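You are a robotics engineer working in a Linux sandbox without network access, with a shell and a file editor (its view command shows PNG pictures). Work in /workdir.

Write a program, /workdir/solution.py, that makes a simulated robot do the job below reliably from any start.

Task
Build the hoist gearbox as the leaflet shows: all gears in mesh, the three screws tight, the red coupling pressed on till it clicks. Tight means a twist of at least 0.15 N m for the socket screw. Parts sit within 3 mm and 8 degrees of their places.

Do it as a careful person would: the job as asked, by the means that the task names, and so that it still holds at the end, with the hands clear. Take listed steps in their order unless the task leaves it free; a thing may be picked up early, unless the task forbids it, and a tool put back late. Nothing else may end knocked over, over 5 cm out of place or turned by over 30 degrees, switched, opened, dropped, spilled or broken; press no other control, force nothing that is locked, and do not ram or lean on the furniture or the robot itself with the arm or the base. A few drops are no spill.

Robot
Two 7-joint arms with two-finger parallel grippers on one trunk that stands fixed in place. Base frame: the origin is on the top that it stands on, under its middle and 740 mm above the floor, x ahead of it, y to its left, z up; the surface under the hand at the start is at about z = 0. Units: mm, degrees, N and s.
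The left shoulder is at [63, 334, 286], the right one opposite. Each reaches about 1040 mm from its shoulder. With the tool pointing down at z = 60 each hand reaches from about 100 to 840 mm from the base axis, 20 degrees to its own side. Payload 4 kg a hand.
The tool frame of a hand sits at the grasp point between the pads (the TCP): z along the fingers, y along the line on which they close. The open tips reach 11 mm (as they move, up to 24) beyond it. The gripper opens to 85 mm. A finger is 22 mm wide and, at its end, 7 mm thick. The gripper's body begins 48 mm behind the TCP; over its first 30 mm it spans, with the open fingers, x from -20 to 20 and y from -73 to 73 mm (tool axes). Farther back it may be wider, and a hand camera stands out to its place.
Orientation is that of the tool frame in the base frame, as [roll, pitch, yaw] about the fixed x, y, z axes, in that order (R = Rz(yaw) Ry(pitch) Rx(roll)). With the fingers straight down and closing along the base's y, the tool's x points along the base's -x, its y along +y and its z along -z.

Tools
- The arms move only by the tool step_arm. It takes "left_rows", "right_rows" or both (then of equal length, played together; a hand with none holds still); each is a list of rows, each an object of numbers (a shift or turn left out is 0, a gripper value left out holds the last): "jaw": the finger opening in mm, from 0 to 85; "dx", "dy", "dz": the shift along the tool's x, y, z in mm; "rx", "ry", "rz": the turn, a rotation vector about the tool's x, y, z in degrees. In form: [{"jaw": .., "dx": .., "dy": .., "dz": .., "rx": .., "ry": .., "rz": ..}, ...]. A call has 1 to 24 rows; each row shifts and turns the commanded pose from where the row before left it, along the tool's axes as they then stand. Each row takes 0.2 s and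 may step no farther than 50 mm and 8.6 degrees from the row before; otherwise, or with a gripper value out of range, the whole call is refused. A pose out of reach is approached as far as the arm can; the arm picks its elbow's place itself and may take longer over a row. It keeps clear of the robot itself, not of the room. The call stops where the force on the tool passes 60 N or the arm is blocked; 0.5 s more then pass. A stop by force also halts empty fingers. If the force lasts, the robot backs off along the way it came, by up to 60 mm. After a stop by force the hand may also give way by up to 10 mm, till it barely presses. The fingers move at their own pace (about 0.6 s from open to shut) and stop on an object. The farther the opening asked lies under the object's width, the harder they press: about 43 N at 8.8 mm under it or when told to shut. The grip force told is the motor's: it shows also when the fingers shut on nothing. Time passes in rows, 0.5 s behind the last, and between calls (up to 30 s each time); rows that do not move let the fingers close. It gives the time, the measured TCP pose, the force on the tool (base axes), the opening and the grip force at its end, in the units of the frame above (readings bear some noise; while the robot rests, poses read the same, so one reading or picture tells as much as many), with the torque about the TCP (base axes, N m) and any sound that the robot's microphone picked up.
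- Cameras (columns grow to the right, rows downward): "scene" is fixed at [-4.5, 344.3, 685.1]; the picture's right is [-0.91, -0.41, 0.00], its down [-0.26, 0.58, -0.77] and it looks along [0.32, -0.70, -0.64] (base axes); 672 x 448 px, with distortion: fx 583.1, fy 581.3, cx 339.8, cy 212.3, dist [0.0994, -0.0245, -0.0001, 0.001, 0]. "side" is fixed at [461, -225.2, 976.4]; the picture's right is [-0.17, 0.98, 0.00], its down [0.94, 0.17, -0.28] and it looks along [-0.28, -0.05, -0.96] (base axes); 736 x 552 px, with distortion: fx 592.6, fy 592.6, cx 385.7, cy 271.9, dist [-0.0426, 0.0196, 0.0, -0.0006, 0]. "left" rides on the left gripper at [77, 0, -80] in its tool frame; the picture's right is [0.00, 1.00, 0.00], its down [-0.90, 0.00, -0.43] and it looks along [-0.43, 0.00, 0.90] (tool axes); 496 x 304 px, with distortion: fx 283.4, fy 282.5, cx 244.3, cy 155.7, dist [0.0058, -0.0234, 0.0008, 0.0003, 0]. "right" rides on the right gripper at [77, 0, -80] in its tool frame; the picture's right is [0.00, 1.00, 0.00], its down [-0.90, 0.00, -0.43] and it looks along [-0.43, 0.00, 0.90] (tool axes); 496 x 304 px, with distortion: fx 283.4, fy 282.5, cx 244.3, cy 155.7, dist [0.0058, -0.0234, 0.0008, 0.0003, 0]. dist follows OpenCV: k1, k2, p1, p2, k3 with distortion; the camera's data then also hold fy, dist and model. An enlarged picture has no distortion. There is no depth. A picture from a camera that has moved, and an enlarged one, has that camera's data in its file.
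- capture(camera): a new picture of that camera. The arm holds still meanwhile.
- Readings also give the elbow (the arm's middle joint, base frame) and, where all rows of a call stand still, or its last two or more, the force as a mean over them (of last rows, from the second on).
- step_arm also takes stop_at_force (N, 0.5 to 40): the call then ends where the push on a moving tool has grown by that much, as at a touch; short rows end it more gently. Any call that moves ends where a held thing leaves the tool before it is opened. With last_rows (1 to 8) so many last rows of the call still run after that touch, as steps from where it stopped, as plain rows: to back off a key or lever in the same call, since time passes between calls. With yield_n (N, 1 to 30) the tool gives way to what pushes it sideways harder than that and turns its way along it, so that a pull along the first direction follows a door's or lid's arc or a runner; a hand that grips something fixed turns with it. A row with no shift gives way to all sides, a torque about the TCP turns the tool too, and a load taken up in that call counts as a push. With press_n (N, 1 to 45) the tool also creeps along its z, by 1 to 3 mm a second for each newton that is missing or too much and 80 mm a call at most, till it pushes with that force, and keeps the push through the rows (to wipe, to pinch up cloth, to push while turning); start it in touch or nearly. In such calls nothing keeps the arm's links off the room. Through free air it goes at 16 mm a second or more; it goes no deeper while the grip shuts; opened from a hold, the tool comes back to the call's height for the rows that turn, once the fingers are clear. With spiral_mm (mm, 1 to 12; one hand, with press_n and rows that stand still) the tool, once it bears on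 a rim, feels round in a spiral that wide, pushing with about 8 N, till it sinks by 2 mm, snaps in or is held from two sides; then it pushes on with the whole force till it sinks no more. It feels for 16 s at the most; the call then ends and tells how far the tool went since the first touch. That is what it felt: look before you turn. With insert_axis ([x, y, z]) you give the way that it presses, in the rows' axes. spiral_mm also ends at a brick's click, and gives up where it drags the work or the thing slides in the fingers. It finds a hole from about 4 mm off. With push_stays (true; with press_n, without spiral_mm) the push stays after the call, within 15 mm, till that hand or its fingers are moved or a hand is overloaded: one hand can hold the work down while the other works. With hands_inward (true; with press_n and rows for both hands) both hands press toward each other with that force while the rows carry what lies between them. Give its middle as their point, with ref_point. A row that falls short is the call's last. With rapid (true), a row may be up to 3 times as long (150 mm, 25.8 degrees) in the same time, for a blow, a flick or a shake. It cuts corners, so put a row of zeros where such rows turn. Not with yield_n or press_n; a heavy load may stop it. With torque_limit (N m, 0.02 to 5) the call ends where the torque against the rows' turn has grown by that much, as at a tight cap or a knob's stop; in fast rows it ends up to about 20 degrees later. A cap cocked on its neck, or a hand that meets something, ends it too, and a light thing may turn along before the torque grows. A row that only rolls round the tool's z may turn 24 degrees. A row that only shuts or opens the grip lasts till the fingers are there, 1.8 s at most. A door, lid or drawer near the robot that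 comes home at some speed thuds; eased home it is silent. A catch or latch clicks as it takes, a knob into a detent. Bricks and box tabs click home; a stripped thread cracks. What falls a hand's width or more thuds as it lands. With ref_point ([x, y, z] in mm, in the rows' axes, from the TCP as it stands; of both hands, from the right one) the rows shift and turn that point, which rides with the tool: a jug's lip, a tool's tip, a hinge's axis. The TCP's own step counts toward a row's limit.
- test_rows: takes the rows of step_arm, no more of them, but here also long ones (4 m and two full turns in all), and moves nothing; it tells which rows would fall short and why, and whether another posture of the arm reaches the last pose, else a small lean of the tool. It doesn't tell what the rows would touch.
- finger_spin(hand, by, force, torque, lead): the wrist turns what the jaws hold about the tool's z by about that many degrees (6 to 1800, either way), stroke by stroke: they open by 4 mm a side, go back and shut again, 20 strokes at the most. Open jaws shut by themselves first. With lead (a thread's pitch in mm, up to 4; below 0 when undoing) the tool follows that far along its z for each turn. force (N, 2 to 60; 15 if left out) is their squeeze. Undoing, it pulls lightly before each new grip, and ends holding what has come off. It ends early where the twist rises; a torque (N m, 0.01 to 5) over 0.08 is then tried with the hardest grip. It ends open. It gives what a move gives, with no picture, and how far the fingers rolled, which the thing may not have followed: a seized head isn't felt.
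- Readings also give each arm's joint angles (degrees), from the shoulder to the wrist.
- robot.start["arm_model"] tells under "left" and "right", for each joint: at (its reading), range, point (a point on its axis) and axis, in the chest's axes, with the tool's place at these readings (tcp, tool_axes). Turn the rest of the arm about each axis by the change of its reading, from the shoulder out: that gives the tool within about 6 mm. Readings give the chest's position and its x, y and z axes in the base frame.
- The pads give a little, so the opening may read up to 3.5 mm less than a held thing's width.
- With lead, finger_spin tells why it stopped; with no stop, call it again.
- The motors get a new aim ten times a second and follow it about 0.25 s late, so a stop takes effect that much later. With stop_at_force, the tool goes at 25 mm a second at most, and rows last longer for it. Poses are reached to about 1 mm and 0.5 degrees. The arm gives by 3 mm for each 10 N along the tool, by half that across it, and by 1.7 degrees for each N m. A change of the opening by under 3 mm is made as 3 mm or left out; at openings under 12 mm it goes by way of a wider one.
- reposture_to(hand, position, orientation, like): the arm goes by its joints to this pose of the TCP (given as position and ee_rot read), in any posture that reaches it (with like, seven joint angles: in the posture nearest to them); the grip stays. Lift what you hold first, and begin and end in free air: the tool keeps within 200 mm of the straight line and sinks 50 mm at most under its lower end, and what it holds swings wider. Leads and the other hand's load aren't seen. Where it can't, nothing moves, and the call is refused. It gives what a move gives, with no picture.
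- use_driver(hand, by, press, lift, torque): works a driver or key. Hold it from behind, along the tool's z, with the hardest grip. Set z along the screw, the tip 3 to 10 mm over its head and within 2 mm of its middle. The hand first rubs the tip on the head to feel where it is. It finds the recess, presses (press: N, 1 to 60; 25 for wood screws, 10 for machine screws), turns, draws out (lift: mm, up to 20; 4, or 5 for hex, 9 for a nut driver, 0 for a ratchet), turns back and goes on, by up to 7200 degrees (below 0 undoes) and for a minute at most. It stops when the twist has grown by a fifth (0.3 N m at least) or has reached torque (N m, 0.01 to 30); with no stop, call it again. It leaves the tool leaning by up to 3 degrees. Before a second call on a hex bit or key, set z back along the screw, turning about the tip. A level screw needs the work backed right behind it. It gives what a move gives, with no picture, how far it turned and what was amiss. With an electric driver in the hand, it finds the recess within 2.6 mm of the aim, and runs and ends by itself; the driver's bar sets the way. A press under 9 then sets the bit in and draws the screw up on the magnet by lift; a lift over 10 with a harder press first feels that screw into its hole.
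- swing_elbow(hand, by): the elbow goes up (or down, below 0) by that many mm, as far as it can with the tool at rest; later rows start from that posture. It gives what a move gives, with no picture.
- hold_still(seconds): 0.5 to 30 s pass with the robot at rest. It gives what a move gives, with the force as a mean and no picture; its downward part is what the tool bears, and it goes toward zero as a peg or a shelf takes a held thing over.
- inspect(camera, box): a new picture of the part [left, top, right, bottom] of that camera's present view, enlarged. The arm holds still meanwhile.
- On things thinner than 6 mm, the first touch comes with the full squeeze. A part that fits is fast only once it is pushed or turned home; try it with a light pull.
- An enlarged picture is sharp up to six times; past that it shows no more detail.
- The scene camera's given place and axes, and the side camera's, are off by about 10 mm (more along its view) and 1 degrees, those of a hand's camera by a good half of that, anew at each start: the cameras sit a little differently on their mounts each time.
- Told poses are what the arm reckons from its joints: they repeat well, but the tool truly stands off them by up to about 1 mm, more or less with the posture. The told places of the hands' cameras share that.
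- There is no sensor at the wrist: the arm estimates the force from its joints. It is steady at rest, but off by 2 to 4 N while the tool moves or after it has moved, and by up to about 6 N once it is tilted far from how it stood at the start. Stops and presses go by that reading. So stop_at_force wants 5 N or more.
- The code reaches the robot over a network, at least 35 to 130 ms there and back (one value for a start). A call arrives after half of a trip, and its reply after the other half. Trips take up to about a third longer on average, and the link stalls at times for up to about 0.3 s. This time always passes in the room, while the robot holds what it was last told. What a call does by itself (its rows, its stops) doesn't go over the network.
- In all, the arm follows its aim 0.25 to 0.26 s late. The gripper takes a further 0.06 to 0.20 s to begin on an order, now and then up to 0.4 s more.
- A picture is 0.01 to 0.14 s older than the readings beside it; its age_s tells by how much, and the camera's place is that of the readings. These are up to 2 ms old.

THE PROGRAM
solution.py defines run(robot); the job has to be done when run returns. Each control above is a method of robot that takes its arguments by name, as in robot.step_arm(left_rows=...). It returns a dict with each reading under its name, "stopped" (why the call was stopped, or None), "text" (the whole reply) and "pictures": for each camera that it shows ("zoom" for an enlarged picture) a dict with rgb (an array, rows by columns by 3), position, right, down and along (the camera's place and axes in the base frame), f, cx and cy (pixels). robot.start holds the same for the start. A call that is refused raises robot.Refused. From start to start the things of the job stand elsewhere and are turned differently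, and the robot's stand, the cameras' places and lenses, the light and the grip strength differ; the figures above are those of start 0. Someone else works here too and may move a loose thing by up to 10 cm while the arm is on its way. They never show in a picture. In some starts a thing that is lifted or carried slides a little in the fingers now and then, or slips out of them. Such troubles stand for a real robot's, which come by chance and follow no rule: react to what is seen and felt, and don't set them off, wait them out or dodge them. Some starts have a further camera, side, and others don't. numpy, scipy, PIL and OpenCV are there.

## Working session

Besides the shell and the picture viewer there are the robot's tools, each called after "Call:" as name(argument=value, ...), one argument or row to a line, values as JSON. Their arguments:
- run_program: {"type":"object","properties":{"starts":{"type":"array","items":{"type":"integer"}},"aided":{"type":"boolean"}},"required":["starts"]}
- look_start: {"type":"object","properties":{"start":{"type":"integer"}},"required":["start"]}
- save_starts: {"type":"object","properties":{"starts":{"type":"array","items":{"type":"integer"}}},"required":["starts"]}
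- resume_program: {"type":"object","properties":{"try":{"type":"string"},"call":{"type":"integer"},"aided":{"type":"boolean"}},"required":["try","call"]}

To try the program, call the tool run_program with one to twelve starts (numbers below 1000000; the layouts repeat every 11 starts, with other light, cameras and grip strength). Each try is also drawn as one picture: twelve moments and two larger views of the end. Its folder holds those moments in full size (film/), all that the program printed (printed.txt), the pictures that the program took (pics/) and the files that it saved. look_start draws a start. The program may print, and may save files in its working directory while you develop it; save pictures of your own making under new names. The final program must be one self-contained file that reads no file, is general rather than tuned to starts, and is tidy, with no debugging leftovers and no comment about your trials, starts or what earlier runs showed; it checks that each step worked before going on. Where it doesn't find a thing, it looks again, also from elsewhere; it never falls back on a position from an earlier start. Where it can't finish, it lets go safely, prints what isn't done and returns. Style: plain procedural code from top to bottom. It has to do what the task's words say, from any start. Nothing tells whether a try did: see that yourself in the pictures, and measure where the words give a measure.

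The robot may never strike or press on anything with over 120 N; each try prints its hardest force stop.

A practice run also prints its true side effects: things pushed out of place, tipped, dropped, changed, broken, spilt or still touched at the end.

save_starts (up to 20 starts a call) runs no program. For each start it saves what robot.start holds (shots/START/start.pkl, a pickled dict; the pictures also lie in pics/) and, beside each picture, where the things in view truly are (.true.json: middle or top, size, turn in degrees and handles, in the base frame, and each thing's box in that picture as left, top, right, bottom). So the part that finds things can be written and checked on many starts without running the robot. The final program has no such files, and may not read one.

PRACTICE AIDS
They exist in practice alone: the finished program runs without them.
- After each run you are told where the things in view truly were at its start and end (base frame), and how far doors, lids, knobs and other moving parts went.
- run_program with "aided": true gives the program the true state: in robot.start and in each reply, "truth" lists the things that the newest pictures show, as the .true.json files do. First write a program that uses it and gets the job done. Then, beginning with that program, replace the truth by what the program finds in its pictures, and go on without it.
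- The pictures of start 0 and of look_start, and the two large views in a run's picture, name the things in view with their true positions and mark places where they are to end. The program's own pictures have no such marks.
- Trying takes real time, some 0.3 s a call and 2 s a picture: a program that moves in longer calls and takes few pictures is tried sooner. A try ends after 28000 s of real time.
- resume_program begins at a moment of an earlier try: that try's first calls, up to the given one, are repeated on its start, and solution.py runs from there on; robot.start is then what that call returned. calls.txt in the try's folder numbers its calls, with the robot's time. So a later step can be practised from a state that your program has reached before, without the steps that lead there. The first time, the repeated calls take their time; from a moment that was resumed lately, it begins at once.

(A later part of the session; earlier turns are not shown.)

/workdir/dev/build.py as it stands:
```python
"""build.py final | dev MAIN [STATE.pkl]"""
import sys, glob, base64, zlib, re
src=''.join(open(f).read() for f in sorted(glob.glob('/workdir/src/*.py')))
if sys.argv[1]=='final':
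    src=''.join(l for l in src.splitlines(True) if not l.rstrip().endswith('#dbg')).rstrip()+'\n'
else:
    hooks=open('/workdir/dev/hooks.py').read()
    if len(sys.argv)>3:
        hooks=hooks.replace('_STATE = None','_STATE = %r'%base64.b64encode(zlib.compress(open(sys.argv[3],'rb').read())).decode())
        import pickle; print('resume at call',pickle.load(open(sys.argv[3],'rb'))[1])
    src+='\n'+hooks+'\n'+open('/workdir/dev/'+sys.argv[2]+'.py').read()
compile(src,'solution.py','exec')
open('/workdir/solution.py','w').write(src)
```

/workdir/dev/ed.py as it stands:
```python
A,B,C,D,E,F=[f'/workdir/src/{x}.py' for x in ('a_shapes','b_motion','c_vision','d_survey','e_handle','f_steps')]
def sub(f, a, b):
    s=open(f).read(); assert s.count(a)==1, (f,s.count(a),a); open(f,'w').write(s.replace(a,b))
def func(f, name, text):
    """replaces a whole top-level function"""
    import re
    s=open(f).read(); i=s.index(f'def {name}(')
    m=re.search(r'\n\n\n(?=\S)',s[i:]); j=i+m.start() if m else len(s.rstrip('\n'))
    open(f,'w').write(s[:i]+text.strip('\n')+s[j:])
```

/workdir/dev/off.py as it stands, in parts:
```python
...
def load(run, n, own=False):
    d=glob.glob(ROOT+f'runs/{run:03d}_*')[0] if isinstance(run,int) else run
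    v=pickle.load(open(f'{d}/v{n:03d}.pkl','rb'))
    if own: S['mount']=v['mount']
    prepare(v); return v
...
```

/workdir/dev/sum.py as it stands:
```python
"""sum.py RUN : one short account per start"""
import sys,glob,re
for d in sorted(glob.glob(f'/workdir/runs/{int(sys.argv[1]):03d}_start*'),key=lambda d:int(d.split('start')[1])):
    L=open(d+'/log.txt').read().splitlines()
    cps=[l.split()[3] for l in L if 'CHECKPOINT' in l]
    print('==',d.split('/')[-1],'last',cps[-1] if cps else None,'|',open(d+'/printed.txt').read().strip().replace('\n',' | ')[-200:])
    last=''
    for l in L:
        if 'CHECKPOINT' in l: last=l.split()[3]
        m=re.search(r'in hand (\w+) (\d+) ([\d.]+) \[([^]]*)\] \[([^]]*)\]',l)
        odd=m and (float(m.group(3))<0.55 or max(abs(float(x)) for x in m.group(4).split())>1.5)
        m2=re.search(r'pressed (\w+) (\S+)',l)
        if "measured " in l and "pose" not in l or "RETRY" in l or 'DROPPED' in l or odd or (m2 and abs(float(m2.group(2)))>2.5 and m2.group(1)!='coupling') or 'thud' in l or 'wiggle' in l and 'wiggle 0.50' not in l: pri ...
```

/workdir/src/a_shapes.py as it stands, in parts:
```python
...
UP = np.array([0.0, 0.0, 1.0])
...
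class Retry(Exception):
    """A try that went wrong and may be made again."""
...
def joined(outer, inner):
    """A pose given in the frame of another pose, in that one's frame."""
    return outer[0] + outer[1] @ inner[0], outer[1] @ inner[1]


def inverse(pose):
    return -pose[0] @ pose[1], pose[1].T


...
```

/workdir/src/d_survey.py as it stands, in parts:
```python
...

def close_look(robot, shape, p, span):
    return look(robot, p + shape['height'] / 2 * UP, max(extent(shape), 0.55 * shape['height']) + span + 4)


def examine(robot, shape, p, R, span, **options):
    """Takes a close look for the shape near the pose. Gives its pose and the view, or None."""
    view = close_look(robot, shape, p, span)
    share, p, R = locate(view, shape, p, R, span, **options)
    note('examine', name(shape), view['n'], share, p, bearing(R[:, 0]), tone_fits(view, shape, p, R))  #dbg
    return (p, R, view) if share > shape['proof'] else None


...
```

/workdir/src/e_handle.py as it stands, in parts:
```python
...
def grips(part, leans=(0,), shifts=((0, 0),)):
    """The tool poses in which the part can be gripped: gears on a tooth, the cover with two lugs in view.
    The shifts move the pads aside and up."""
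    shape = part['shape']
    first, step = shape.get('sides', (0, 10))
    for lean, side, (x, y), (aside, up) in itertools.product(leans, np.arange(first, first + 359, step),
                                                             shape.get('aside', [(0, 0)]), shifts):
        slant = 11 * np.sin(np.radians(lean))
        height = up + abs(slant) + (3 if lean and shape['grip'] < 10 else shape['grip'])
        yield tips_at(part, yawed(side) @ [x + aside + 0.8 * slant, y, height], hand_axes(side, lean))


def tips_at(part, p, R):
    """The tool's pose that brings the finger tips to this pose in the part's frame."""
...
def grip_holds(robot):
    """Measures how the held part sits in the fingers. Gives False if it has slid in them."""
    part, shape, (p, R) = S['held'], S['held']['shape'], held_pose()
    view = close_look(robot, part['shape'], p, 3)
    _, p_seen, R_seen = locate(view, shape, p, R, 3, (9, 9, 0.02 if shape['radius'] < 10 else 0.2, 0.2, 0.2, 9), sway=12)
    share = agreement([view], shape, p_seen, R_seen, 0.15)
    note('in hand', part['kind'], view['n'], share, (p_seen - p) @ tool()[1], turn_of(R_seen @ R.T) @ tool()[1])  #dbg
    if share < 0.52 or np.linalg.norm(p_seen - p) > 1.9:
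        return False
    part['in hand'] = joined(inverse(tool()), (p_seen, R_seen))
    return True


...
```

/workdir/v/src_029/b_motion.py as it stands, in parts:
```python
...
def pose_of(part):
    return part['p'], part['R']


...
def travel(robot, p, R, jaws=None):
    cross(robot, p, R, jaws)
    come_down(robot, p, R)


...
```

View /workdir/runs/031_start27/film.png

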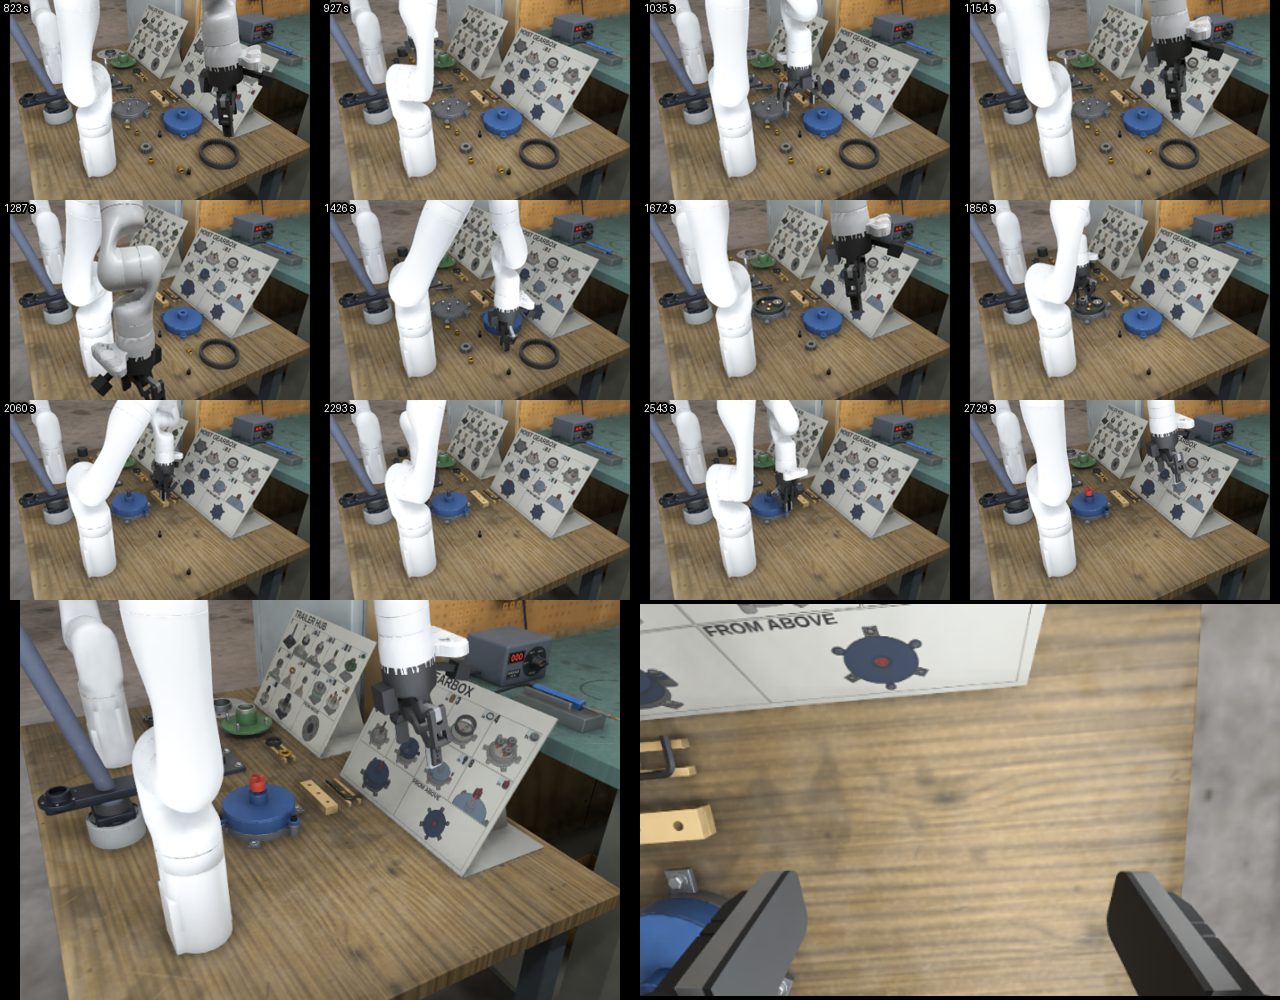

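```bash
cd /workdir/dev && python3 - <<'E'
from ed import *
sub(E,'''    shape = part['shape']
    on_part = joined(inverse(pose_of(part)), grip)
    above = shape['height'] - shape['grip']
    travel(robot, grip[0] + (above + 24) * UP, grip[1], shape['width'] + room)
    seen = examine(robot, part['shape'], *pose_of(part), 6, sway=12)
    if not seen:
        raise Retry('it is no longer where it was')
    pose = part['p'], part['R'] = seen[:2]
    p, R = joined(pose, on_part)
''','''    shape = part['shape']
    above = shape['height'] - shape['grip']
    travel(robot, grip[0] + (above + 24) * UP, grip[1], shape['width'] + room)
    seen = examine(robot, shape, *pose_of(part), 6, sway=12 if 'sides' in shape else 180)
    if not seen:
        raise Retry('it is no longer where it was')
    on_part = joined(inverse((part['p'], part['R'] if 'sides' in shape else seen[1])), grip)
    pose = part['p'], part['R'] = seen[:2]
    p, R = joined(pose, on_part)
''')
s=open(E).read().replace("close_look(robot, part['shape'],","close_look(robot, shape,"); open(E,'w').write(s)
E
cd ..; ls runs/031_start27 | grep -v pkl; python3 - <<'E'
import pickle
for f in ('runs/025_start1/state_drop1086.5.pkl','runs/025_start25/state_drop494.5.pkl'):
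    st,c=pickle.load(open(f,'rb')); print(c,st.keys(),st['stale'],st['held'],st['aim'][0])
E
python3 dev/build.py dev t_all runs/025_start1/state_drop1086.5.pkl
```

```text
calls.txt
film
film.png
full.txt
log.txt
pics
printed.txt
solution.py
521 dict_keys(['reading', 'mount', 'parts', 'held', 'clicked', 'stale', 'shoulder', 'aim', 'lens', 'housing', 'table', 'far edge']) True None [ 342.2 -354.5  119.5]
299 dict_keys(['reading', 'mount', 'parts', 'held', 'clicked', 'stale', 'shoulder', 'aim', 'lens', 'housing', 'table', 'far edge']) True None [ 197.9 -525.    91.7]
resume at call 521
```

Call:
resume_program(
  try="runs/025_start1",
  call=521,
)

```text
start 1: the program ran to its end; ended at 1524 s after 195 calls; force stops 0; side effects: none; picture: runs/032_start1/film.png
truly, at the start (base frame, mm): bronze bush middle [334.0, -156.0, 8.0], turned -100.0 degrees; bronze bush middle [215.0, -190.0, 8.0], turned -82.0 degrees; bronze bush middle [132.0, -347.0, 8.0], turned -104.0 degrees; bronze bush middle [252.0, -342.0, 8.0], turned -84.0 degrees; planet gear middle [159.0, -160.0, 8.0], turned -67.0 degrees; planet gear middle [216.0, -269.0, 8.0], turned -93.0 degrees; planet gear middle [112.0, -250.0, 8.0], turned -92.0 degrees; sun gear shaft middle [188.0, -477.0, 38.0], turned -126.0 degrees; ring gear middle [383.0, -460.0, 9.0], turned -93.0 degrees; gearbox cover middle [384.0, -280.0, 27.0], turned -30.0 degrees; socket screw middle [395.0, -35.0, 22.0], turned -90.0 degrees; socket screw middle [395.0, -75.0, 22.0], turned -90.0 degrees; socket screw middle [395.0, -115.0, 22.0], turned -90.0 degrees; drive coupling middle [267.0, -500.0, 15.0], turned -84.0 degrees; leaflet middle [584.0, -215.0, 133.0], turned -90.0 degrees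; hex key middle [455.0, -75.0, 13.0], turned -90.0 degrees
truly, at the end (base frame, mm): bronze bush middle [255.0, -90.0, 24.0], turned -108.0 degrees; bronze bush middle [289.0, -90.0, 24.0], turned -123.0 degrees; bronze bush middle [238.0, -120.0, 24.0], turned 42.0 degrees; bronze bush middle [238.0, -60.0, 24.0], turned -14.0 degrees; planet gear middle [289.0, -90.0, 24.0], turned -84.0 degrees; planet gear middle [239.0, -60.0, 24.0], turned -63.0 degrees; planet gear middle [238.0, -119.0, 24.0], turned -108.0 degrees; sun gear shaft middle [255.0, -90.0, 54.0], turned -42.0 degrees; ring gear middle [256.0, -90.0, 25.0], turned -14.0 degrees; gearbox cover middle [244.0, -90.0, 43.0], turned -90.0 degrees; socket screw middle [297.0, -18.0, 28.0], turned -116.0 degrees; socket screw middle [172.0, -90.0, 28.0], turned 25.0 degrees; socket screw middle [296.0, -162.0, 28.0], turned 164.0 degrees; drive coupling middle [255.0, -90.0, 91.0], turned 121.0 degrees; leaflet middle [584.0, -215.0, 133.0], turned -90.0 degrees; hex key middle [455.0, -75.0, 13.0], turned -90.0 degrees
The gearbox is built.
415 121
```

```bash
cd /workdir && cut -c1-150 runs/032_start1/log.txt | grep -v -e suspects -e ' over ' -e 'sun phases' -e twists -e 'seated screw' -e push | sed 's/np.float64//g' | head -60; python3 dev/build.py dev t_all runs/025_start25/state_drop494.5.pkl
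```

```text
[529 t1096] examine coupling 3 0.21 [ 258.53 -434.48    0.03] 13.69 True
[543 t1122] identify coupling 10 [ 255.49 -429.13   10.  ] [('coupling~0', (0.6), 2), ('coupling~0', (0.48), 1), ('coupling~0', np
[545 t1148] measured coupling~0 11 0.57 [ 255.34 -430.84   -0.23] -67.59 0.00
[547 t1153] examine coupling~0 12 0.56 [ 255.35 -431.19   -0.59] -67.45 True
[550 t1158] grip coupling~0 lean 10.00 twist -39.63 off [0.06 0.01 0.37] [-0.19  0.1  -0.81] 29.90
[558 t1172] examine coupling~0 13 0.56 [ 329.78 -337.22   -0.25] -60.25 True
[561 t1178] grip coupling~0 lean 50.00 twist 124.42 off [ 0.32 -0.09  0.32] [ 0.32 -0.09  0.32] 29.90
[570 t1194] examine coupling 14 0.84 [ 328.45 -337.57   -0.19] 173.85 True
[573 t1200] grip coupling lean 0.00 twist 1.76 off [ 0.25 -0.47  0.31] [ 0.15 -0.47  0.31] 29.90
   #575 heard: thud | stopped in row 15 (right hand): the held thing left the tool; the commanded pose is now the measured one
[575 t1204] RETRY it slipped out of the fingers
[575 t1204] DROPPED coupling [ 280.3 -171.4  124.3]
[575 t1204] CHECKPOINT drop1204.3 call 575
[596 t1248] examine coupling 22 0.15 [ 417.74 -196.71   -0.02] -41.54 True
[602 t1261] identify coupling 25 [ 415.63 -211.93   10.  ] [('coupling~0', (0.62), 1), ('coupling~0', (0.61), 4), ('coupling~0', n
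[604 t1287] measured coupling~0 26 0.64 [ 415.2  -212.04   -0.25] 67.91 0.00
[606 t1294] examine coupling~0 27 0.56 [ 414.8  -213.21   -0.67] 67.28 True
[609 t1299] grip coupling~0 lean 0.00 twist 49.08 off [ 0.14  0.05 -0.37] [-0.05 -0.41  0.03] 29.60
[617 t1314] examine coupling~0 28 0.57 [ 320.82 -259.92   -0.43] 69.94 True
[620 t1319] grip coupling~0 lean 50.00 twist -128.05 off [-0.33  0.2   0.35] [-0.31  0.04  0.53] 29.90
[629 t1334] examine coupling 29 0.77 [ 313.87 -240.71   -0.42] -100.07 True
[632 t1340] grip coupling lean 0.00 twist 0.76 off [-0.32  0.08  0.49] [-0.32  0.08  0.49] 29.60
   #634 stopped in row 7 (right hand): the held thing left the tool; the commanded pose is now the measured one
[634 t1343] RETRY it slipped out of the fingers
[634 t1343] DROPPED coupling [ 311.8 -235.5  118.6]
[634 t1343] CHECKPOINT drop1342.7 call 634
[645 t1358] examine coupling 34 0.21 [ 304.27 -207.92   -0.02] 24.37 False
[664 t1409] identify coupling 40 [ 313.61 -230.87   10.  ] [('coupling~0', (0.67), 0), ('coupling~0', (0.62), 1), ('coupling~0', n
[667 t1437] measured coupling~0 41 0.66 [ 311.71 -220.72   -0.21] 117.22 0.00
[669 t1444] examine coupling~0 42 0.64 [ 311.69 -220.25   -0.66] 117.16 True
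[672 t1449] grip coupling~0 lean 0.00 twist -86.38 off [ 0.18 -0.03 -0.56] [ 0.23  0.11 -0.56] 29.60
[680 t1464] examine coupling~0 43 0.59 [ 378.71 -313.27   -0.53] -90.35 True
[684 t1470] grip coupling~0 lean 50.00 twist 89.85 off [-0.74  0.2   0.03] [ 0.09  0.2  -0.54] 29.60
[694 t1485] examine coupling 44 0.75 [ 325.55 -280.69   -0.37] -101.15 True
[699 t1494] grip coupling lean 0.00 twist 0.00 off [0.2  0.25 0.84] [0.6  0.33 0.54] 29.60
[702 t1500] in hand coupling 45 0.61 [ 0.84 -0.35  0.3 ] [0.03 0.11 0.66]
[710 t1510] seated coupling 46 0.63 [ 0.01 -0.07 10.81] [ 0.42 -0.06 -0.91]
[713 t1518] pressed coupling 0.37
[714 t1519] CHECKPOINT coupling1 call 714
resume at call 299
```

Call:
resume_program(
  try="runs/025_start25",
  call=299,
)

```text
start 25: the program ran to its end; ended at 1459 s after 372 calls; force stops 0; side effects: none; picture: runs/033_start25/film.png
truly, at the start (base frame, mm): bronze bush middle [174.0, -243.0, 8.0], turned -89.0 degrees; bronze bush middle [212.0, -237.0, 8.0], turned -118.0 degrees; bronze bush middle [209.0, -318.0, 8.0], turned -92.0 degrees; bronze bush middle [258.0, -355.0, 8.0], turned -75.0 degrees; planet gear middle [106.0, -130.0, 8.0], turned -117.0 degrees; planet gear middle [125.0, -206.0, 8.0], turned -84.0 degrees; planet gear middle [144.0, -302.0, 8.0], turned -91.0 degrees; sun gear shaft middle [69.0, -458.0, 38.0], turned -94.0 degrees; ring gear middle [401.0, -485.0, 9.0], turned -94.0 degrees; gearbox cover middle [384.0, -280.0, 27.0], turned -30.0 degrees; socket screw middle [395.0, -35.0, 22.0], turned -90.0 degrees; socket screw middle [395.0, -75.0, 22.0], turned -90.0 degrees; socket screw middle [395.0, -115.0, 22.0], turned -90.0 degrees; drive coupling middle [275.0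, -441.0, 15.0], turned -73.0 degrees; hex key middle [455.0, -75.0, 13.0], turned -90.0 degrees; leaflet middle [584.0, -215.0, 133.0], turned -90.0 degrees
truly, at the end (base frame, mm): bronze bush middle [238.0, -119.0, 24.0], turned -79.0 degrees; bronze bush middle [289.0, -90.0, 24.0], turned -95.0 degrees; bronze bush middle [238.0, -61.0, 24.0], turned -13.0 degrees; bronze bush middle [255.0, -90.0, 24.0], turned -6.0 degrees; planet gear middle [289.0, -90.0, 24.0], turned -160.0 degrees; planet gear middle [238.0, -60.0, 24.0], turned -64.0 degrees; planet gear middle [238.0, -119.0, 24.0], turned -64.0 degrees; sun gear shaft middle [255.0, -90.0, 54.0], turned -160.0 degrees; ring gear middle [256.0, -90.0, 25.0], turned -14.0 degrees; gearbox cover middle [244.0, -91.0, 43.0], turned -90.0 degrees; socket screw middle [297.0, -18.0, 28.0], turned -92.0 degrees; socket screw middle [172.0, -90.0, 28.0], turned 10.0 degrees; socket screw middle [296.0, -162.0, 28.0], turned -177.0 degrees; drive coupling middle [256.0, -90.0, 91.0], turned -118.0 degrees; leaflet middle [584.0, -215.0, 133.0], turned -90.0 degrees; hex key middle [455.0, -75.0, 13.0], turned -90.0 degrees
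The gearbox is built.
1073 83
```

```bash
cd /workdir && python3 dev/sum.py 33 | cut -c1-170; python3 dev/build.py dev t_all; cp -r src v/src_034
```

```text
== 033_start25 last coupling1 | The gearbox is built. | 1073 83
      [333 t568] measured sun~0 15 0.80 [ 186.87 -521.45   -0.11] -0.88 0.00
     screw1 [447 t855] in hand screw 29 0.65 [ 2.97 -0.14  0.  ] [ 0.01  0.03 -0.  ]
     screw1 [447 t855] RETRY it has slid in the fingers
     screw1 [470 t902] measured screw 36 0.86 [395.25 -74.7   10.01] -0.63 0.00
     screw3 [595 t1286] RETRY it slipped out of the fingers
     screw3 [595 t1286] DROPPED coupling [ 289.9 -187.5  114.2]
     drop1285.7 [626 t1374] measured coupling~0 59 0.65 [ 328.83 -194.4    -0.09] 139.16 0.00
```

Call:
run_program(
  starts=[3,9,23,28,41,42,43,44,45,46,47,48],
)

```text
start 3: the program ran to its end; ended at 1468 s after 743 calls; force stops 0; side effects: none; picture: runs/034_start3/film.png
truly, at the start (base frame, mm): bronze bush middle [174.0, -243.0, 8.0], turned -89.0 degrees; bronze bush middle [212.0, -237.0, 8.0], turned -118.0 degrees; bronze bush middle [209.0, -318.0, 8.0], turned -92.0 degrees; bronze bush middle [258.0, -355.0, 8.0], turned -75.0 degrees; planet gear middle [106.0, -130.0, 8.0], turned -117.0 degrees; planet gear middle [125.0, -206.0, 8.0], turned -84.0 degrees; planet gear middle [144.0, -302.0, 8.0], turned -91.0 degrees; sun gear shaft middle [69.0, -458.0, 38.0], turned -94.0 degrees; ring gear middle [401.0, -485.0, 9.0], turned -94.0 degrees; gearbox cover middle [384.0, -280.0, 27.0], turned -30.0 degrees; socket screw middle [395.0, -35.0, 22.0], turned -90.0 degrees; socket screw middle [395.0, -75.0, 22.0], turned -90.0 degrees; socket screw middle [395.0, -115.0, 22.0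], turned -90.0 degrees; drive coupling middle [275.0, -441.0, 15.0], turned -73.0 degrees; leaflet middle [584.0, -215.0, 133.0], turned -90.0 degrees; hex key middle [455.0, -75.0, 13.0], turned -90.0 degrees
truly, at the end (base frame, mm): bronze bush middle [238.0, -119.0, 24.0], turned -80.0 degrees; bronze bush middle [289.0, -90.0, 24.0], turned -105.0 degrees; bronze bush middle [238.0, -61.0, 24.0], turned -11.0 degrees; bronze bush middle [255.0, -90.0, 24.0], turned -19.0 degrees; planet gear middle [289.0, -89.0, 24.0], turned 178.0 degrees; planet gear middle [238.0, -60.0, 24.0], turned -110.0 degrees; planet gear middle [238.0, -119.0, 24.0], turned -86.0 degrees; ring gear middle [256.0, -89.0, 25.0], turned -14.0 degrees; gearbox cover middle [243.0, -90.0, 43.0], turned -90.0 degrees; socket screw middle [297.0, -18.0, 28.0], turned -87.0 degrees; socket screw middle [172.0, -90.0, 28.0], turned 29.0 degrees; socket screw middle [296.0, -162.0, 28.0], turned 144.0 degrees; drive coupling middle [255.0, -89.0, 91.0], turned 0.0 degrees; leaflet middle [584.0, -215.0, 133.0], turned -90.0 degrees; hex key middle [455.0, -75.0, 13.0], turned -90.0 degrees; brake disc middle [390.0, 530.0, 10.0], turned -70.0 degrees
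The gearbox is built.
1638 112

start 9: the program ran to its end; ended at 1125 s after 544 calls; force stops 0; side effects: none; picture: runs/034_start9/film.png
truly, at the start (base frame, mm): bronze bush middle [260.0, -233.0, 8.0], turned -93.0 degrees; bronze bush middle [207.0, -280.0, 8.0], turned -85.0 degrees; bronze bush middle [259.0, -332.0, 8.0], turned -60.0 degrees; bronze bush middle [259.0, -412.0, 8.0], turned -93.0 degrees; planet gear middle [129.0, -220.0, 8.0], turned -85.0 degrees; planet gear middle [201.0, -204.0, 8.0], turned -84.0 degrees; planet gear middle [178.0, -330.0, 8.0], turned -76.0 degrees; sun gear shaft middle [92.0, -451.0, 38.0], turned -113.0 degrees; ring gear middle [363.0, -491.0, 9.0], turned -90.0 degrees; gearbox cover middle [384.0, -280.0, 27.0], turned -30.0 degrees; socket screw middle [395.0, -35.0, 22.0], turned -90.0 degrees; socket screw middle [395.0, -75.0, 22.0], turned -90.0 degrees; socket screw middle [395.0, -115.0, 22.0], turned -90.0 degrees; drive coupling middle [204.0, -419.0, 15.0], turned -58.0 degrees; leaflet middle [584.0, -215.0, 133.0], turned -90.0 degrees; hex key middle [455.0, -75.0, 13.0], turned -90.0 degrees
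truly, at the end (base frame, mm): bronze bush middle [255.0, -90.0, 24.0], turned -81.0 degrees; bronze bush middle [238.0, -119.0, 24.0], turned -55.0 degrees; bronze bush middle [238.0, -61.0, 24.0], turned 9.0 degrees; bronze bush middle [289.0, -90.0, 24.0], turned -31.0 degrees; planet gear middle [238.0, -60.0, 24.0], turned -87.0 degrees; planet gear middle [289.0, -90.0, 24.0], turned -88.0 degrees; planet gear middle [239.0, -119.0, 24.0], turned -40.0 degrees; sun gear shaft middle [255.0, -89.0, 54.0], turned 21.0 degrees; ring gear middle [255.0, -90.0, 25.0], turned -6.0 degrees; gearbox cover middle [243.0, -90.0, 43.0], turned -91.0 degrees; socket screw middle [297.0, -18.0, 28.0], turned -101.0 degrees; socket screw middle [172.0, -90.0, 28.0], turned 14.0 degrees; socket screw middle [296.0, -162.0, 28.0], turned 159.0 degrees; drive coupling middle [255.0, -89.0, 91.0], turned 0.0 degrees; leaflet middle [584.0, -215.0, 133.0], turned -90.0 degrees; hex key middle [455.0, -75.0, 13.0], turned -90.0 degrees
The gearbox is built.
1251 47

start 23: the program ran to its end; ended at 1481 s after 580 calls; force stops 0; side effects: none; picture: runs/034_start23/film.png
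truly, at the start (base frame, mm): bronze bush middle [334.0, -156.0, 8.0], turned -100.0 degrees; bronze bush middle [215.0, -190.0, 8.0], turned -82.0 degrees; bronze bush middle [132.0, -347.0, 8.0], turned -104.0 degrees; bronze bush middle [252.0, -342.0, 8.0], turned -84.0 degrees; planet gear middle [159.0, -160.0, 8.0], turned -67.0 degrees; planet gear middle [216.0, -269.0, 8.0], turned -93.0 degrees; planet gear middle [112.0, -250.0, 8.0], turned -92.0 degrees; sun gear shaft middle [188.0, -477.0, 38.0], turned -126.0 degrees; ring gear middle [383.0, -460.0, 9.0], turned -93.0 degrees; gearbox cover middle [384.0, -280.0, 27.0], turned -30.0 degrees; socket screw middle [395.0, -35.0, 22.0], turned -90.0 degrees; socket screw middle [395.0, -75.0, 22.0], turned -90.0 degrees; socket screw middle [395.0, -115.0, 22.0], turned -90.0 degrees; drive coupling middle [267.0, -500.0, 15.0], turned -84.0 degrees; hex key middle [455.0, -75.0, 13.0], turned -90.0 degrees; thrust washer middle [420.0, 145.0, 12.0], turned -90.0 degrees
truly, at the end (base frame, mm): bronze bush middle [255.0, -90.0, 24.0], turned -70.0 degrees; bronze bush middle [289.0, -90.0, 24.0], turned -122.0 degrees; bronze bush middle [238.0, -119.0, 24.0], turned -44.0 degrees; bronze bush middle [238.0, -61.0, 24.0], turned -13.0 degrees; planet gear middle [290.0, -90.0, 24.0], turned -86.0 degrees; planet gear middle [238.0, -60.0, 24.0], turned -39.0 degrees; planet gear middle [238.0, -119.0, 24.0], turned -110.0 degrees; sun gear shaft middle [255.0, -90.0, 54.0], turned -42.0 degrees; ring gear middle [256.0, -90.0, 25.0], turned -14.0 degrees; gearbox cover middle [244.0, -90.0, 43.0], turned -90.0 degrees; socket screw middle [297.0, -18.0, 28.0], turned -104.0 degrees; socket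 screw middle [296.0, -162.0, 28.0], turned 78.0 degrees; socket screw middle [172.0, -90.0, 28.0], turned 64.0 degrees; drive coupling middle [267.0, -500.0, 15.0], turned -84.0 degrees; leaflet middle [584.0, -215.0, 133.0], turned -90.0 degrees; hex key middle [455.0, -75.0, 13.0], turned -90.0 degrees
Stopped: it does not get tight. Not fitted: screw, coupling
1826 45

start 28: the program ran to its end; ended at 405 s after 250 calls; force stops 0; side effects: none; picture: runs/034_start28/film.png
truly, at the start (base frame, mm): bronze bush middle [220.0, -187.0, 8.0], turned -61.0 degrees; bronze bush middle [212.0, -313.0, 8.0], turned -87.0 degrees; bronze bush middle [217.0, -274.0, 8.0], turned -80.0 degrees; bronze bush middle [157.0, -269.0, 8.0], turned -55.0 degrees; planet gear middle [76.0, -102.0, 8.0], turned -121.0 degrees; planet gear middle [117.0, -191.0, 8.0], turned -41.0 degrees; planet gear middle [182.0, -363.0, 8.0], turned -98.0 degrees; sun gear shaft middle [193.0, -501.0, 38.0], turned -89.0 degrees; ring gear middle [361.0, -486.0, 9.0], turned -90.0 degrees; gearbox cover middle [384.0, -280.0, 27.0], turned -30.0 degrees; socket screw middle [395.0, -35.0, 22.0], turned -90.0 degrees; socket screw middle [395.0, -75.0, 22.0], turned -90.0 degrees; socket screw middle [395.0, -115.0, 22.0], turned -90.0 degrees; drive coupling middle [155.0, -424.0, 15.0], turned -107.0 degrees; hex key middle [455.0, -75.0, 13.0], turned -90.0 degrees; leaflet middle [584.0, -215.0, 133.0], turned -90.0 degrees
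truly, at the end (base frame, mm): bronze bush middle [255.0, -90.0, 24.0], turned -131.0 degrees; bronze bush middle [212.0, -313.0, 8.0], turned -87.0 degrees; bronze bush middle [279.0, -99.0, 24.0], turned 54.0 degrees; bronze bush middle [157.0, -269.0, 8.0], turned -55.0 degrees; planet gear middle [76.0, -102.0, 8.0], turned -121.0 degrees; planet gear middle [117.0, -191.0, 8.0], turned -41.0 degrees; planet gear middle [182.0, -363.0, 8.0], turned -98.0 degrees; sun gear shaft middle [193.0, -501.0, 38.0], turned -89.0 degrees; ring gear middle [361.0, -486.0, 9.0], turned -90.0 degrees; gearbox cover middle [318.0, -292.0, 27.0], turned -31.0 degrees; socket screw middle [395.0, -35.0, 22.0], turned -90.0 degrees; socket screw middle [395.0, -75.0, 22.0], turned -90.0 degrees; socket screw middle [395.0, -115.0, 22.0], turned -90.0 degrees; drive coupling middle [155.0, -424.0, 15.0], turned -107.0 degrees; leaflet middle [584.0, -215.0, 133.0], turned -90.0 degrees; hex key middle [455.0, -75.0, 13.0], turned -90.0 degrees
Stopped: there is no room to grip it. Not fitted: bush, ring, planet, sun, cover, screw, coupling
508 121

start 41: the program ran to its end; ended at 1190 s after 594 calls; force stops 0; side effects: none; picture: runs/034_start41/film.png
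truly, at the start (base frame, mm): bronze bush middle [347.0, -148.0, 8.0], turned -74.0 degrees; bronze bush middle [261.0, -264.0, 8.0], turned -118.0 degrees; bronze bush middle [166.0, -335.0, 8.0], turned -62.0 degrees; bronze bush middle [230.0, -303.0, 8.0], turned -108.0 degrees; planet gear middle [106.0, -127.0, 8.0], turned -97.0 degrees; planet gear middle [70.0, -235.0, 8.0], turned -65.0 degrees; planet gear middle [165.0, -266.0, 8.0], turned -57.0 degrees; sun gear shaft middle [201.0, -507.0, 38.0], turned -101.0 degrees; ring gear middle [360.0, -459.0, 9.0], turned -89.0 degrees; gearbox cover middle [384.0, -280.0, 27.0], turned -30.0 degrees; socket screw middle [395.0, -35.0, 22.0], turned -90.0 degrees; socket screw middle [395.0, -75.0, 22.0], turned -90.0 degrees; socket screw middle [395.0, -115.0, 22.0], turned -90.0 degrees; drive coupling middle [208.0, -438.0, 15.0], turned -87.0 degrees; leaflet middle [588.0, -230.0, 133.0], turned -90.0 degrees; soldering iron lead middle [831.0, -59.0, 174.0]
truly, at the end (base frame, mm): bronze bush middle [255.0, -90.0, 24.0], turned -65.0 degrees; bronze bush middle [289.0, -90.0, 24.0], turned -49.0 degrees; bronze bush middle [238.0, -119.0, 24.0], turned 28.0 degrees; bronze bush middle [238.0, -61.0, 24.0], turned -5.0 degrees; planet gear middle [289.0, -90.0, 24.0], turned -135.0 degrees; planet gear middle [238.0, -120.0, 25.0], turned -110.0 degrees; planet gear middle [238.0, -60.0, 24.0], turned -39.0 degrees; ring gear middle [256.0, -90.0, 25.0], turned -14.0 degrees; gearbox cover middle [244.0, -90.0, 43.0], turned -90.0 degrees; socket screw middle [297.0, -18.0, 28.0], turned -115.0 degrees; socket screw middle [172.0, -90.0, 28.0], turned 16.0 degrees; socket screw middle [296.0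, -162.0, 28.0], turned 160.0 degrees; drive coupling middle [255.0, -90.0, 91.0], turned 0.0 degrees; leaflet middle [588.0, -230.0, 133.0], turned -90.0 degrees; hex key middle [455.0, -75.0, 13.0], turned -90.0 degrees; brake disc middle [390.0, 530.0, 10.0], turned -70.0 degrees
The gearbox is built.
1328 47

start 42: the program ran to its end; ended at 1143 s after 562 calls; force stops 0; side effects: none; picture: runs/034_start42/film.png
truly, at the start (base frame, mm): bronze bush middle [260.0, -233.0, 8.0], turned -93.0 degrees; bronze bush middle [207.0, -280.0, 8.0], turned -85.0 degrees; bronze bush middle [259.0, -332.0, 8.0], turned -60.0 degrees; bronze bush middle [259.0, -412.0, 8.0], turned -93.0 degrees; planet gear middle [129.0, -220.0, 8.0], turned -85.0 degrees; planet gear middle [201.0, -204.0, 8.0], turned -84.0 degrees; planet gear middle [178.0, -330.0, 8.0], turned -76.0 degrees; sun gear shaft middle [92.0, -451.0, 38.0], turned -113.0 degrees; ring gear middle [363.0, -491.0, 9.0], turned -90.0 degrees; gearbox cover middle [384.0, -280.0, 27.0], turned -30.0 degrees; socket screw middle [395.0, -35.0, 22.0], turned -90.0 degrees; socket screw middle [395.0, -75.0, 22.0], turned -90.0 degrees; socket screw middle [395.0, -115.0, 22.0], turned -90.0 degrees; drive coupling middle [204.0, -419.0, 15.0], turned -58.0 degrees; hex key middle [455.0, -75.0, 13.0], turned -90.0 degrees; thrust washer middle [420.0, 145.0, 12.0], turned -90.0 degrees
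truly, at the end (base frame, mm): bronze bush middle [255.0, -90.0, 24.0], turned -80.0 degrees; bronze bush middle [238.0, -119.0, 24.0], turned -58.0 degrees; bronze bush middle [238.0, -61.0, 24.0], turned 10.0 degrees; bronze bush middle [288.0, -90.0, 24.0], turned -33.0 degrees; planet gear middle [238.0, -60.0, 24.0], turned -88.0 degrees; planet gear middle [288.0, -90.0, 24.0], turned -89.0 degrees; planet gear middle [238.0, -119.0, 24.0], turned -40.0 degrees; ring gear middle [256.0, -90.0, 25.0], turned -6.0 degrees; gearbox cover middle [244.0, -90.0, 43.0], turned -90.0 degrees; socket screw middle [297.0, -18.0, 28.0], turned -87.0 degrees; socket screw middle [172.0, -90.0, 28.0], turned 29.0 degrees; socket screw middle [297.0, -162.0, 28.0], turned 158.0 degrees; drive coupling middle [256.0, -89.0, 91.0], turned 1.0 degrees; leaflet middle [584.0, -215.0, 133.0], turned -90.0 degrees; hex key middle [455.0, -75.0, 13.0], turned -90.0 degrees; wheel hub middle [400.0, 345.0, 34.0], turned -90.0 degrees
The gearbox is built.
1262 51

start 43: the program ran to its end; ended at 1834 s after 872 calls; force stops 0; side effects: none; picture: runs/034_start43/film.png
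truly, at the start (base frame, mm): bronze bush middle [262.0, -236.0, 8.0], turned -71.0 degrees; bronze bush middle [235.0, -284.0, 8.0], turned -80.0 degrees; bronze bush middle [260.0, -327.0, 8.0], turned -88.0 degrees; bronze bush middle [220.0, -380.0, 8.0], turned -100.0 degrees; planet gear middle [208.0, -218.0, 8.0], turned -73.0 degrees; planet gear middle [131.0, -242.0, 8.0], turned -57.0 degrees; planet gear middle [174.0, -323.0, 8.0], turned -59.0 degrees; sun gear shaft middle [109.0, -415.0, 38.0], turned -123.0 degrees; ring gear middle [360.0, -448.0, 9.0], turned -91.0 degrees; gearbox cover middle [384.0, -280.0, 27.0], turned -30.0 degrees; socket screw middle [395.0, -35.0, 22.0], turned -90.0 degrees; socket screw middle [395.0, -75.0, 22.0], turned -90.0 degrees; socket screw middle [395.0, -115.0, 22.0], turned -90.0 degrees; drive coupling middle [245.0, -471.0, 15.0], turned -54.0 degrees; leaflet middle [584.0, -195.0, 133.0], turned -90.0 degrees; hex key middle [455.0, -75.0, 13.0], turned -90.0 degrees
truly, at the end (base frame, mm): bronze bush middle [255.0, -90.0, 24.0], turned 95.0 degrees; bronze bush middle [238.0, -61.0, 24.0], turned -61.0 degrees; bronze bush middle [289.0, -90.0, 24.0], turned -58.0 degrees; bronze bush middle [238.0, -119.0, 24.0], turned -50.0 degrees; planet gear middle [289.0, -90.0, 24.0], turned -64.0 degrees; planet gear middle [325.0, -409.0, 8.0], turned -160.0 degrees; planet gear middle [248.0, -61.0, 34.0], turned -33.0 degrees; sun gear shaft middle [109.0, -415.0, 38.0], turned -123.0 degrees; ring gear middle [256.0, -90.0, 25.0], turned -14.0 degrees; gearbox cover middle [355.0, -275.0, 27.0], turned -30.0 degrees; socket screw middle [395.0, -35.0, 22.0], turned -90.0 degrees; socket screw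 middle [395.0, -75.0, 22.0], turned -90.0 degrees; socket screw middle [395.0, -115.0, 22.0], turned -90.0 degrees; drive coupling middle [245.0, -471.0, 15.0], turned -54.0 degrees; leaflet middle [584.0, -195.0, 133.0], turned -90.0 degrees; hex key middle [455.0, -75.0, 13.0], turned -90.0 degrees
Stopped: the hand did not get to its place (stopped in row 5 (right hand): the force on the tool changed by as much as was asked; the commanded pose now lies on the row's line, as far along as the tool got). Not fitted: planet, sun, cover, screw, coupling
2013 513

start 44: the program ran to its end; ended at 1190 s after 564 calls; force stops 0; side effects: none; picture: runs/034_start44/film.png
truly, at the start (base frame, mm): bronze bush middle [171.0, -205.0, 8.0], turned -59.0 degrees; bronze bush middle [225.0, -207.0, 8.0], turned -126.0 degrees; bronze bush middle [214.0, -304.0, 8.0], turned -116.0 degrees; bronze bush middle [222.0, -260.0, 8.0], turned -102.0 degrees; planet gear middle [136.0, -145.0, 8.0], turned -75.0 degrees; planet gear middle [135.0, -263.0, 8.0], turned -94.0 degrees; planet gear middle [179.0, -367.0, 8.0], turned -65.0 degrees; sun gear shaft middle [210.0, -486.0, 38.0], turned -81.0 degrees; ring gear middle [371.0, -463.0, 9.0], turned -82.0 degrees; gearbox cover middle [384.0, -280.0, 27.0], turned -30.0 degrees; socket screw middle [395.0, -35.0, 22.0], turned -90.0 degrees; socket screw middle [395.0, -75.0, 22.0], turned -90.0 degrees; socket screw middle [395.0, -115.0, 22.0], turned -90.0 degrees; drive coupling middle [266.0, -501.0, 15.0], turned -87.0 degrees; leaflet middle [584.0, -215.0, 133.0], turned -90.0 degrees; hex key middle [455.0, -75.0, 13.0], turned -90.0 degrees
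truly, at the end (base frame, mm): bronze bush middle [238.0, -61.0, 24.0], turned 11.0 degrees; bronze bush middle [255.0, -90.0, 24.0], turned -101.0 degrees; bronze bush middle [238.0, -119.0, 24.0], turned -95.0 degrees; bronze bush middle [289.0, -90.0, 24.0], turned -40.0 degrees; planet gear middle [289.0, -90.0, 24.0], turned -86.0 degrees; planet gear middle [238.0, -119.0, 24.0], turned -87.0 degrees; planet gear middle [239.0, -60.0, 24.0], turned 9.0 degrees; sun gear shaft middle [255.0, -90.0, 54.0], turned 18.0 degrees; ring gear middle [255.0, -89.0, 25.0], turned -6.0 degrees; gearbox cover middle [244.0, -90.0, 43.0], turned -90.0 degrees; socket screw middle [297.0, -18.0, 28.0], turned -92.0 degrees; socket screw middle [172.0, -90.0, 28.0], turned 29.0 degrees; socket screw middle [296.0, -162.0, 28.0], turned 161.0 degrees; drive coupling middle [255.0, -90.0, 91.0], turned 0.0 degrees; leaflet middle [584.0, -215.0, 133.0], turned -90.0 degrees; hex key middle [455.0, -75.0, 13.0], turned -90.0 degrees
The gearbox is built.
1307 50

start 45: the program ran to its end; ended at 1179 s after 575 calls; force stops 0; side effects: none; picture: runs/034_start45/film.png
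truly, at the start (base frame, mm): bronze bush middle [334.0, -156.0, 8.0], turned -100.0 degrees; bronze bush middle [215.0, -190.0, 8.0], turned -82.0 degrees; bronze bush middle [132.0, -347.0, 8.0], turned -104.0 degrees; bronze bush middle [252.0, -342.0, 8.0], turned -84.0 degrees; planet gear middle [159.0, -160.0, 8.0], turned -67.0 degrees; planet gear middle [216.0, -269.0, 8.0], turned -93.0 degrees; planet gear middle [112.0, -250.0, 8.0], turned -92.0 degrees; sun gear shaft middle [188.0, -477.0, 38.0], turned -126.0 degrees; ring gear middle [383.0, -460.0, 9.0], turned -93.0 degrees; gearbox cover middle [384.0, -280.0, 27.0], turned -30.0 degrees; socket screw middle [395.0, -35.0, 22.0], turned -90.0 degrees; socket screw middle [395.0, -75.0, 22.0], turned -90.0 degrees; socket screw middle [395.0, -115.0, 22.0], turned -90.0 degrees; drive coupling middle [267.0, -500.0, 15.0], turned -84.0 degrees; hex key middle [455.0, -75.0, 13.0], turned -90.0 degrees; leaflet middle [584.0, -215.0, 133.0], turned -90.0 degrees
truly, at the end (base frame, mm): bronze bush middle [255.0, -90.0, 24.0], turned -85.0 degrees; bronze bush middle [289.0, -90.0, 24.0], turned -81.0 degrees; bronze bush middle [238.0, -119.0, 24.0], turned -44.0 degrees; bronze bush middle [238.0, -61.0, 24.0], turned -4.0 degrees; planet gear middle [289.0, -89.0, 24.0], turned -87.0 degrees; planet gear middle [239.0, -61.0, 24.0], turned -63.0 degrees; planet gear middle [238.0, -119.0, 24.0], turned -111.0 degrees; sun gear shaft middle [255.0, -89.0, 54.0], turned -41.0 degrees; ring gear middle [256.0, -90.0, 25.0], turned -14.0 degrees; gearbox cover middle [244.0, -90.0, 43.0], turned -90.0 degrees; socket screw middle [296.0, -18.0, 28.0], turned -85.0 degrees; socket screw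 middle [172.0, -90.0, 28.0], turned 29.0 degrees; socket screw middle [297.0, -162.0, 28.0], turned -174.0 degrees; drive coupling middle [255.0, -89.0, 91.0], turned 0.0 degrees; leaflet middle [584.0, -215.0, 133.0], turned -90.0 degrees; hex key middle [455.0, -75.0, 13.0], turned -90.0 degrees
The gearbox is built.
1325 57

start 46: the program ran to its end; ended at 1325 s after 681 calls; force stops 0; side effects: none; picture: runs/034_start46/film.png
truly, at the start (base frame, mm): bronze bush middle [252.0, -228.0, 8.0], turned -101.0 degrees; bronze bush middle [144.0, -215.0, 8.0], turned -67.0 degrees; bronze bush middle [233.0, -333.0, 8.0], turned -88.0 degrees; bronze bush middle [231.0, -376.0, 8.0], turned -120.0 degrees; planet gear middle [77.0, -105.0, 8.0], turned -89.0 degrees; planet gear middle [199.0, -222.0, 8.0], turned -66.0 degrees; planet gear middle [181.0, -320.0, 8.0], turned -72.0 degrees; sun gear shaft middle [125.0, -476.0, 38.0], turned -109.0 degrees; ring gear middle [377.0, -463.0, 9.0], turned -103.0 degrees; gearbox cover middle [384.0, -280.0, 27.0], turned -30.0 degrees; socket screw middle [395.0, -35.0, 22.0], turned -90.0 degrees; socket screw middle [395.0, -75.0, 22.0], turned -90.0 degrees; socket screw middle [395.0, -115.0, 22.0], turned -90.0 degrees; drive coupling middle [232.0, -488.0, 15.0], turned -81.0 degrees; leaflet middle [586.0, -206.0, 133.0], turned -89.0 degrees; hex key middle [455.0, -75.0, 13.0], turned -90.0 degrees
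truly, at the end (base frame, mm): bronze bush middle [255.0, -90.0, 24.0], turned -34.0 degrees; bronze bush middle [238.0, -119.0, 24.0], turned -61.0 degrees; bronze bush middle [238.0, -61.0, 24.0], turned -58.0 degrees; bronze bush middle [289.0, -90.0, 24.0], turned -80.0 degrees; planet gear middle [289.0, -90.0, 24.0], turned 176.0 degrees; planet gear middle [239.0, -61.0, 24.0], turned -39.0 degrees; planet gear middle [238.0, -119.0, 25.0], turned -36.0 degrees; sun gear shaft middle [255.0, -90.0, 54.0], turned 18.0 degrees; ring gear middle [256.0, -90.0, 25.0], turned -23.0 degrees; gearbox cover middle [243.0, -90.0, 43.0], turned -90.0 degrees; socket screw middle [296.0, -18.0, 28.0], turned -85.0 degrees; socket screw middle [172.0, -90.0, 28.0], turned 31.0 degrees; socket screw middle [297.0, -162.0, 28.0], turned 161.0 degrees; drive coupling middle [255.0, -90.0, 90.0], turned 0.0 degrees; leaflet middle [586.0, -206.0, 133.0], turned -89.0 degrees; hex key middle [455.0, -75.0, 13.0], turned -90.0 degrees
The gearbox is built.
1488 122

start 47: the program ran to its end; ended at 1173 s after 550 calls; force stops 0; side effects: none; picture: runs/034_start47/film.png
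truly, at the start (base frame, mm): bronze bush middle [174.0, -243.0, 8.0], turned -89.0 degrees; bronze bush middle [212.0, -237.0, 8.0], turned -118.0 degrees; bronze bush middle [209.0, -318.0, 8.0], turned -92.0 degrees; bronze bush middle [258.0, -355.0, 8.0], turned -75.0 degrees; planet gear middle [106.0, -130.0, 8.0], turned -117.0 degrees; planet gear middle [125.0, -206.0, 8.0], turned -84.0 degrees; planet gear middle [144.0, -302.0, 8.0], turned -91.0 degrees; sun gear shaft middle [69.0, -458.0, 38.0], turned -94.0 degrees; ring gear middle [401.0, -485.0, 9.0], turned -94.0 degrees; gearbox cover middle [384.0, -280.0, 27.0], turned -30.0 degrees; socket screw middle [395.0, -35.0, 22.0], turned -90.0 degrees; socket screw middle [395.0, -75.0, 22.0], turned -90.0 degrees; socket screw middle [395.0, -115.0, 22.0], turned -90.0 degrees; drive coupling middle [275.0, -441.0, 15.0], turned -73.0 degrees; leaflet middle [584.0, -215.0, 133.0], turned -90.0 degrees; hex key middle [455.0, -75.0, 13.0], turned -90.0 degrees
truly, at the end (base frame, mm): bronze bush middle [238.0, -119.0, 24.0], turned -79.0 degrees; bronze bush middle [288.0, -90.0, 24.0], turned -105.0 degrees; bronze bush middle [238.0, -60.0, 24.0], turned -13.0 degrees; bronze bush middle [255.0, -90.0, 24.0], turned -7.0 degrees; planet gear middle [289.0, -90.0, 24.0], turned -161.0 degrees; planet gear middle [238.0, -60.0, 24.0], turned -88.0 degrees; planet gear middle [238.0, -119.0, 24.0], turned -64.0 degrees; sun gear shaft middle [255.0, -90.0, 54.0], turned 18.0 degrees; ring gear middle [256.0, -89.0, 25.0], turned -14.0 degrees; gearbox cover middle [244.0, -90.0, 43.0], turned -90.0 degrees; socket screw middle [296.0, -18.0, 28.0], turned -85.0 degrees; socket screw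 middle [172.0, -90.0, 28.0], turned 33.0 degrees; socket screw middle [296.0, -162.0, 28.0], turned 157.0 degrees; drive coupling middle [255.0, -90.0, 91.0], turned -1.0 degrees; leaflet middle [584.0, -215.0, 133.0], turned -90.0 degrees; hex key middle [455.0, -75.0, 13.0], turned -90.0 degrees
The gearbox is built.
1273 72

start 48: the program ran to its end; ended at 1436 s after 696 calls; force stops 0; side effects: none; picture: runs/034_start48/film.png
truly, at the start (base frame, mm): bronze bush middle [182.0, -167.0, 8.0], turned -115.0 degrees; bronze bush middle [158.0, -299.0, 8.0], turned -71.0 degrees; bronze bush middle [252.0, -332.0, 8.0], turned -69.0 degrees; bronze bush middle [259.0, -395.0, 8.0], turned -102.0 degrees; planet gear middle [83.0, -121.0, 8.0], turned -54.0 degrees; planet gear middle [212.0, -243.0, 8.0], turned -83.0 degrees; planet gear middle [204.0, -389.0, 8.0], turned -62.0 degrees; sun gear shaft middle [207.0, -499.0, 38.0], turned -78.0 degrees; ring gear middle [386.0, -459.0, 9.0], turned -94.0 degrees; gearbox cover middle [384.0, -280.0, 27.0], turned -30.0 degrees; socket screw middle [395.0, -35.0, 22.0], turned -90.0 degrees; socket screw middle [395.0, -75.0, 22.0], turned -90.0 degrees; socket screw middle [395.0, -115.0, 22.0], turned -90.0 degrees; drive coupling middle [150.0, -469.0, 15.0], turned -119.0 degrees; leaflet middle [584.0, -215.0, 133.0], turned -90.0 degrees; hex key middle [455.0, -75.0, 13.0], turned -90.0 degrees
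truly, at the end (base frame, mm): bronze bush middle [289.0, -90.0, 24.0], turned -76.0 degrees; bronze bush middle [238.0, -119.0, 24.0], turned -42.0 degrees; bronze bush middle [238.0, -61.0, 24.0], turned 19.0 degrees; bronze bush middle [255.0, -90.0, 24.0], turned -39.0 degrees; planet gear middle [289.0, -90.0, 24.0], turned -87.0 degrees; planet gear middle [238.0, -60.0, 24.0], turned -63.0 degrees; planet gear middle [238.0, -119.0, 24.0], turned 9.0 degrees; sun gear shaft middle [255.0, -90.0, 54.0], turned 18.0 degrees; ring gear middle [256.0, -90.0, 25.0], turned -14.0 degrees; gearbox cover middle [244.0, -90.0, 43.0], turned -90.0 degrees; socket screw middle [296.0, -18.0, 28.0], turned -111.0 degrees; socket screw middle [172.0, -90.0, 28.0], turned 25.0 degrees; socket screw middle [296.0, -162.0, 28.0], turned 149.0 degrees; drive coupling middle [255.0, -90.0, 91.0], turned 1.0 degrees; leaflet middle [584.0, -215.0, 133.0], turned -90.0 degrees; hex key middle [455.0, -75.0, 13.0], turned -90.0 degrees
The gearbox is built.
2017 49
```

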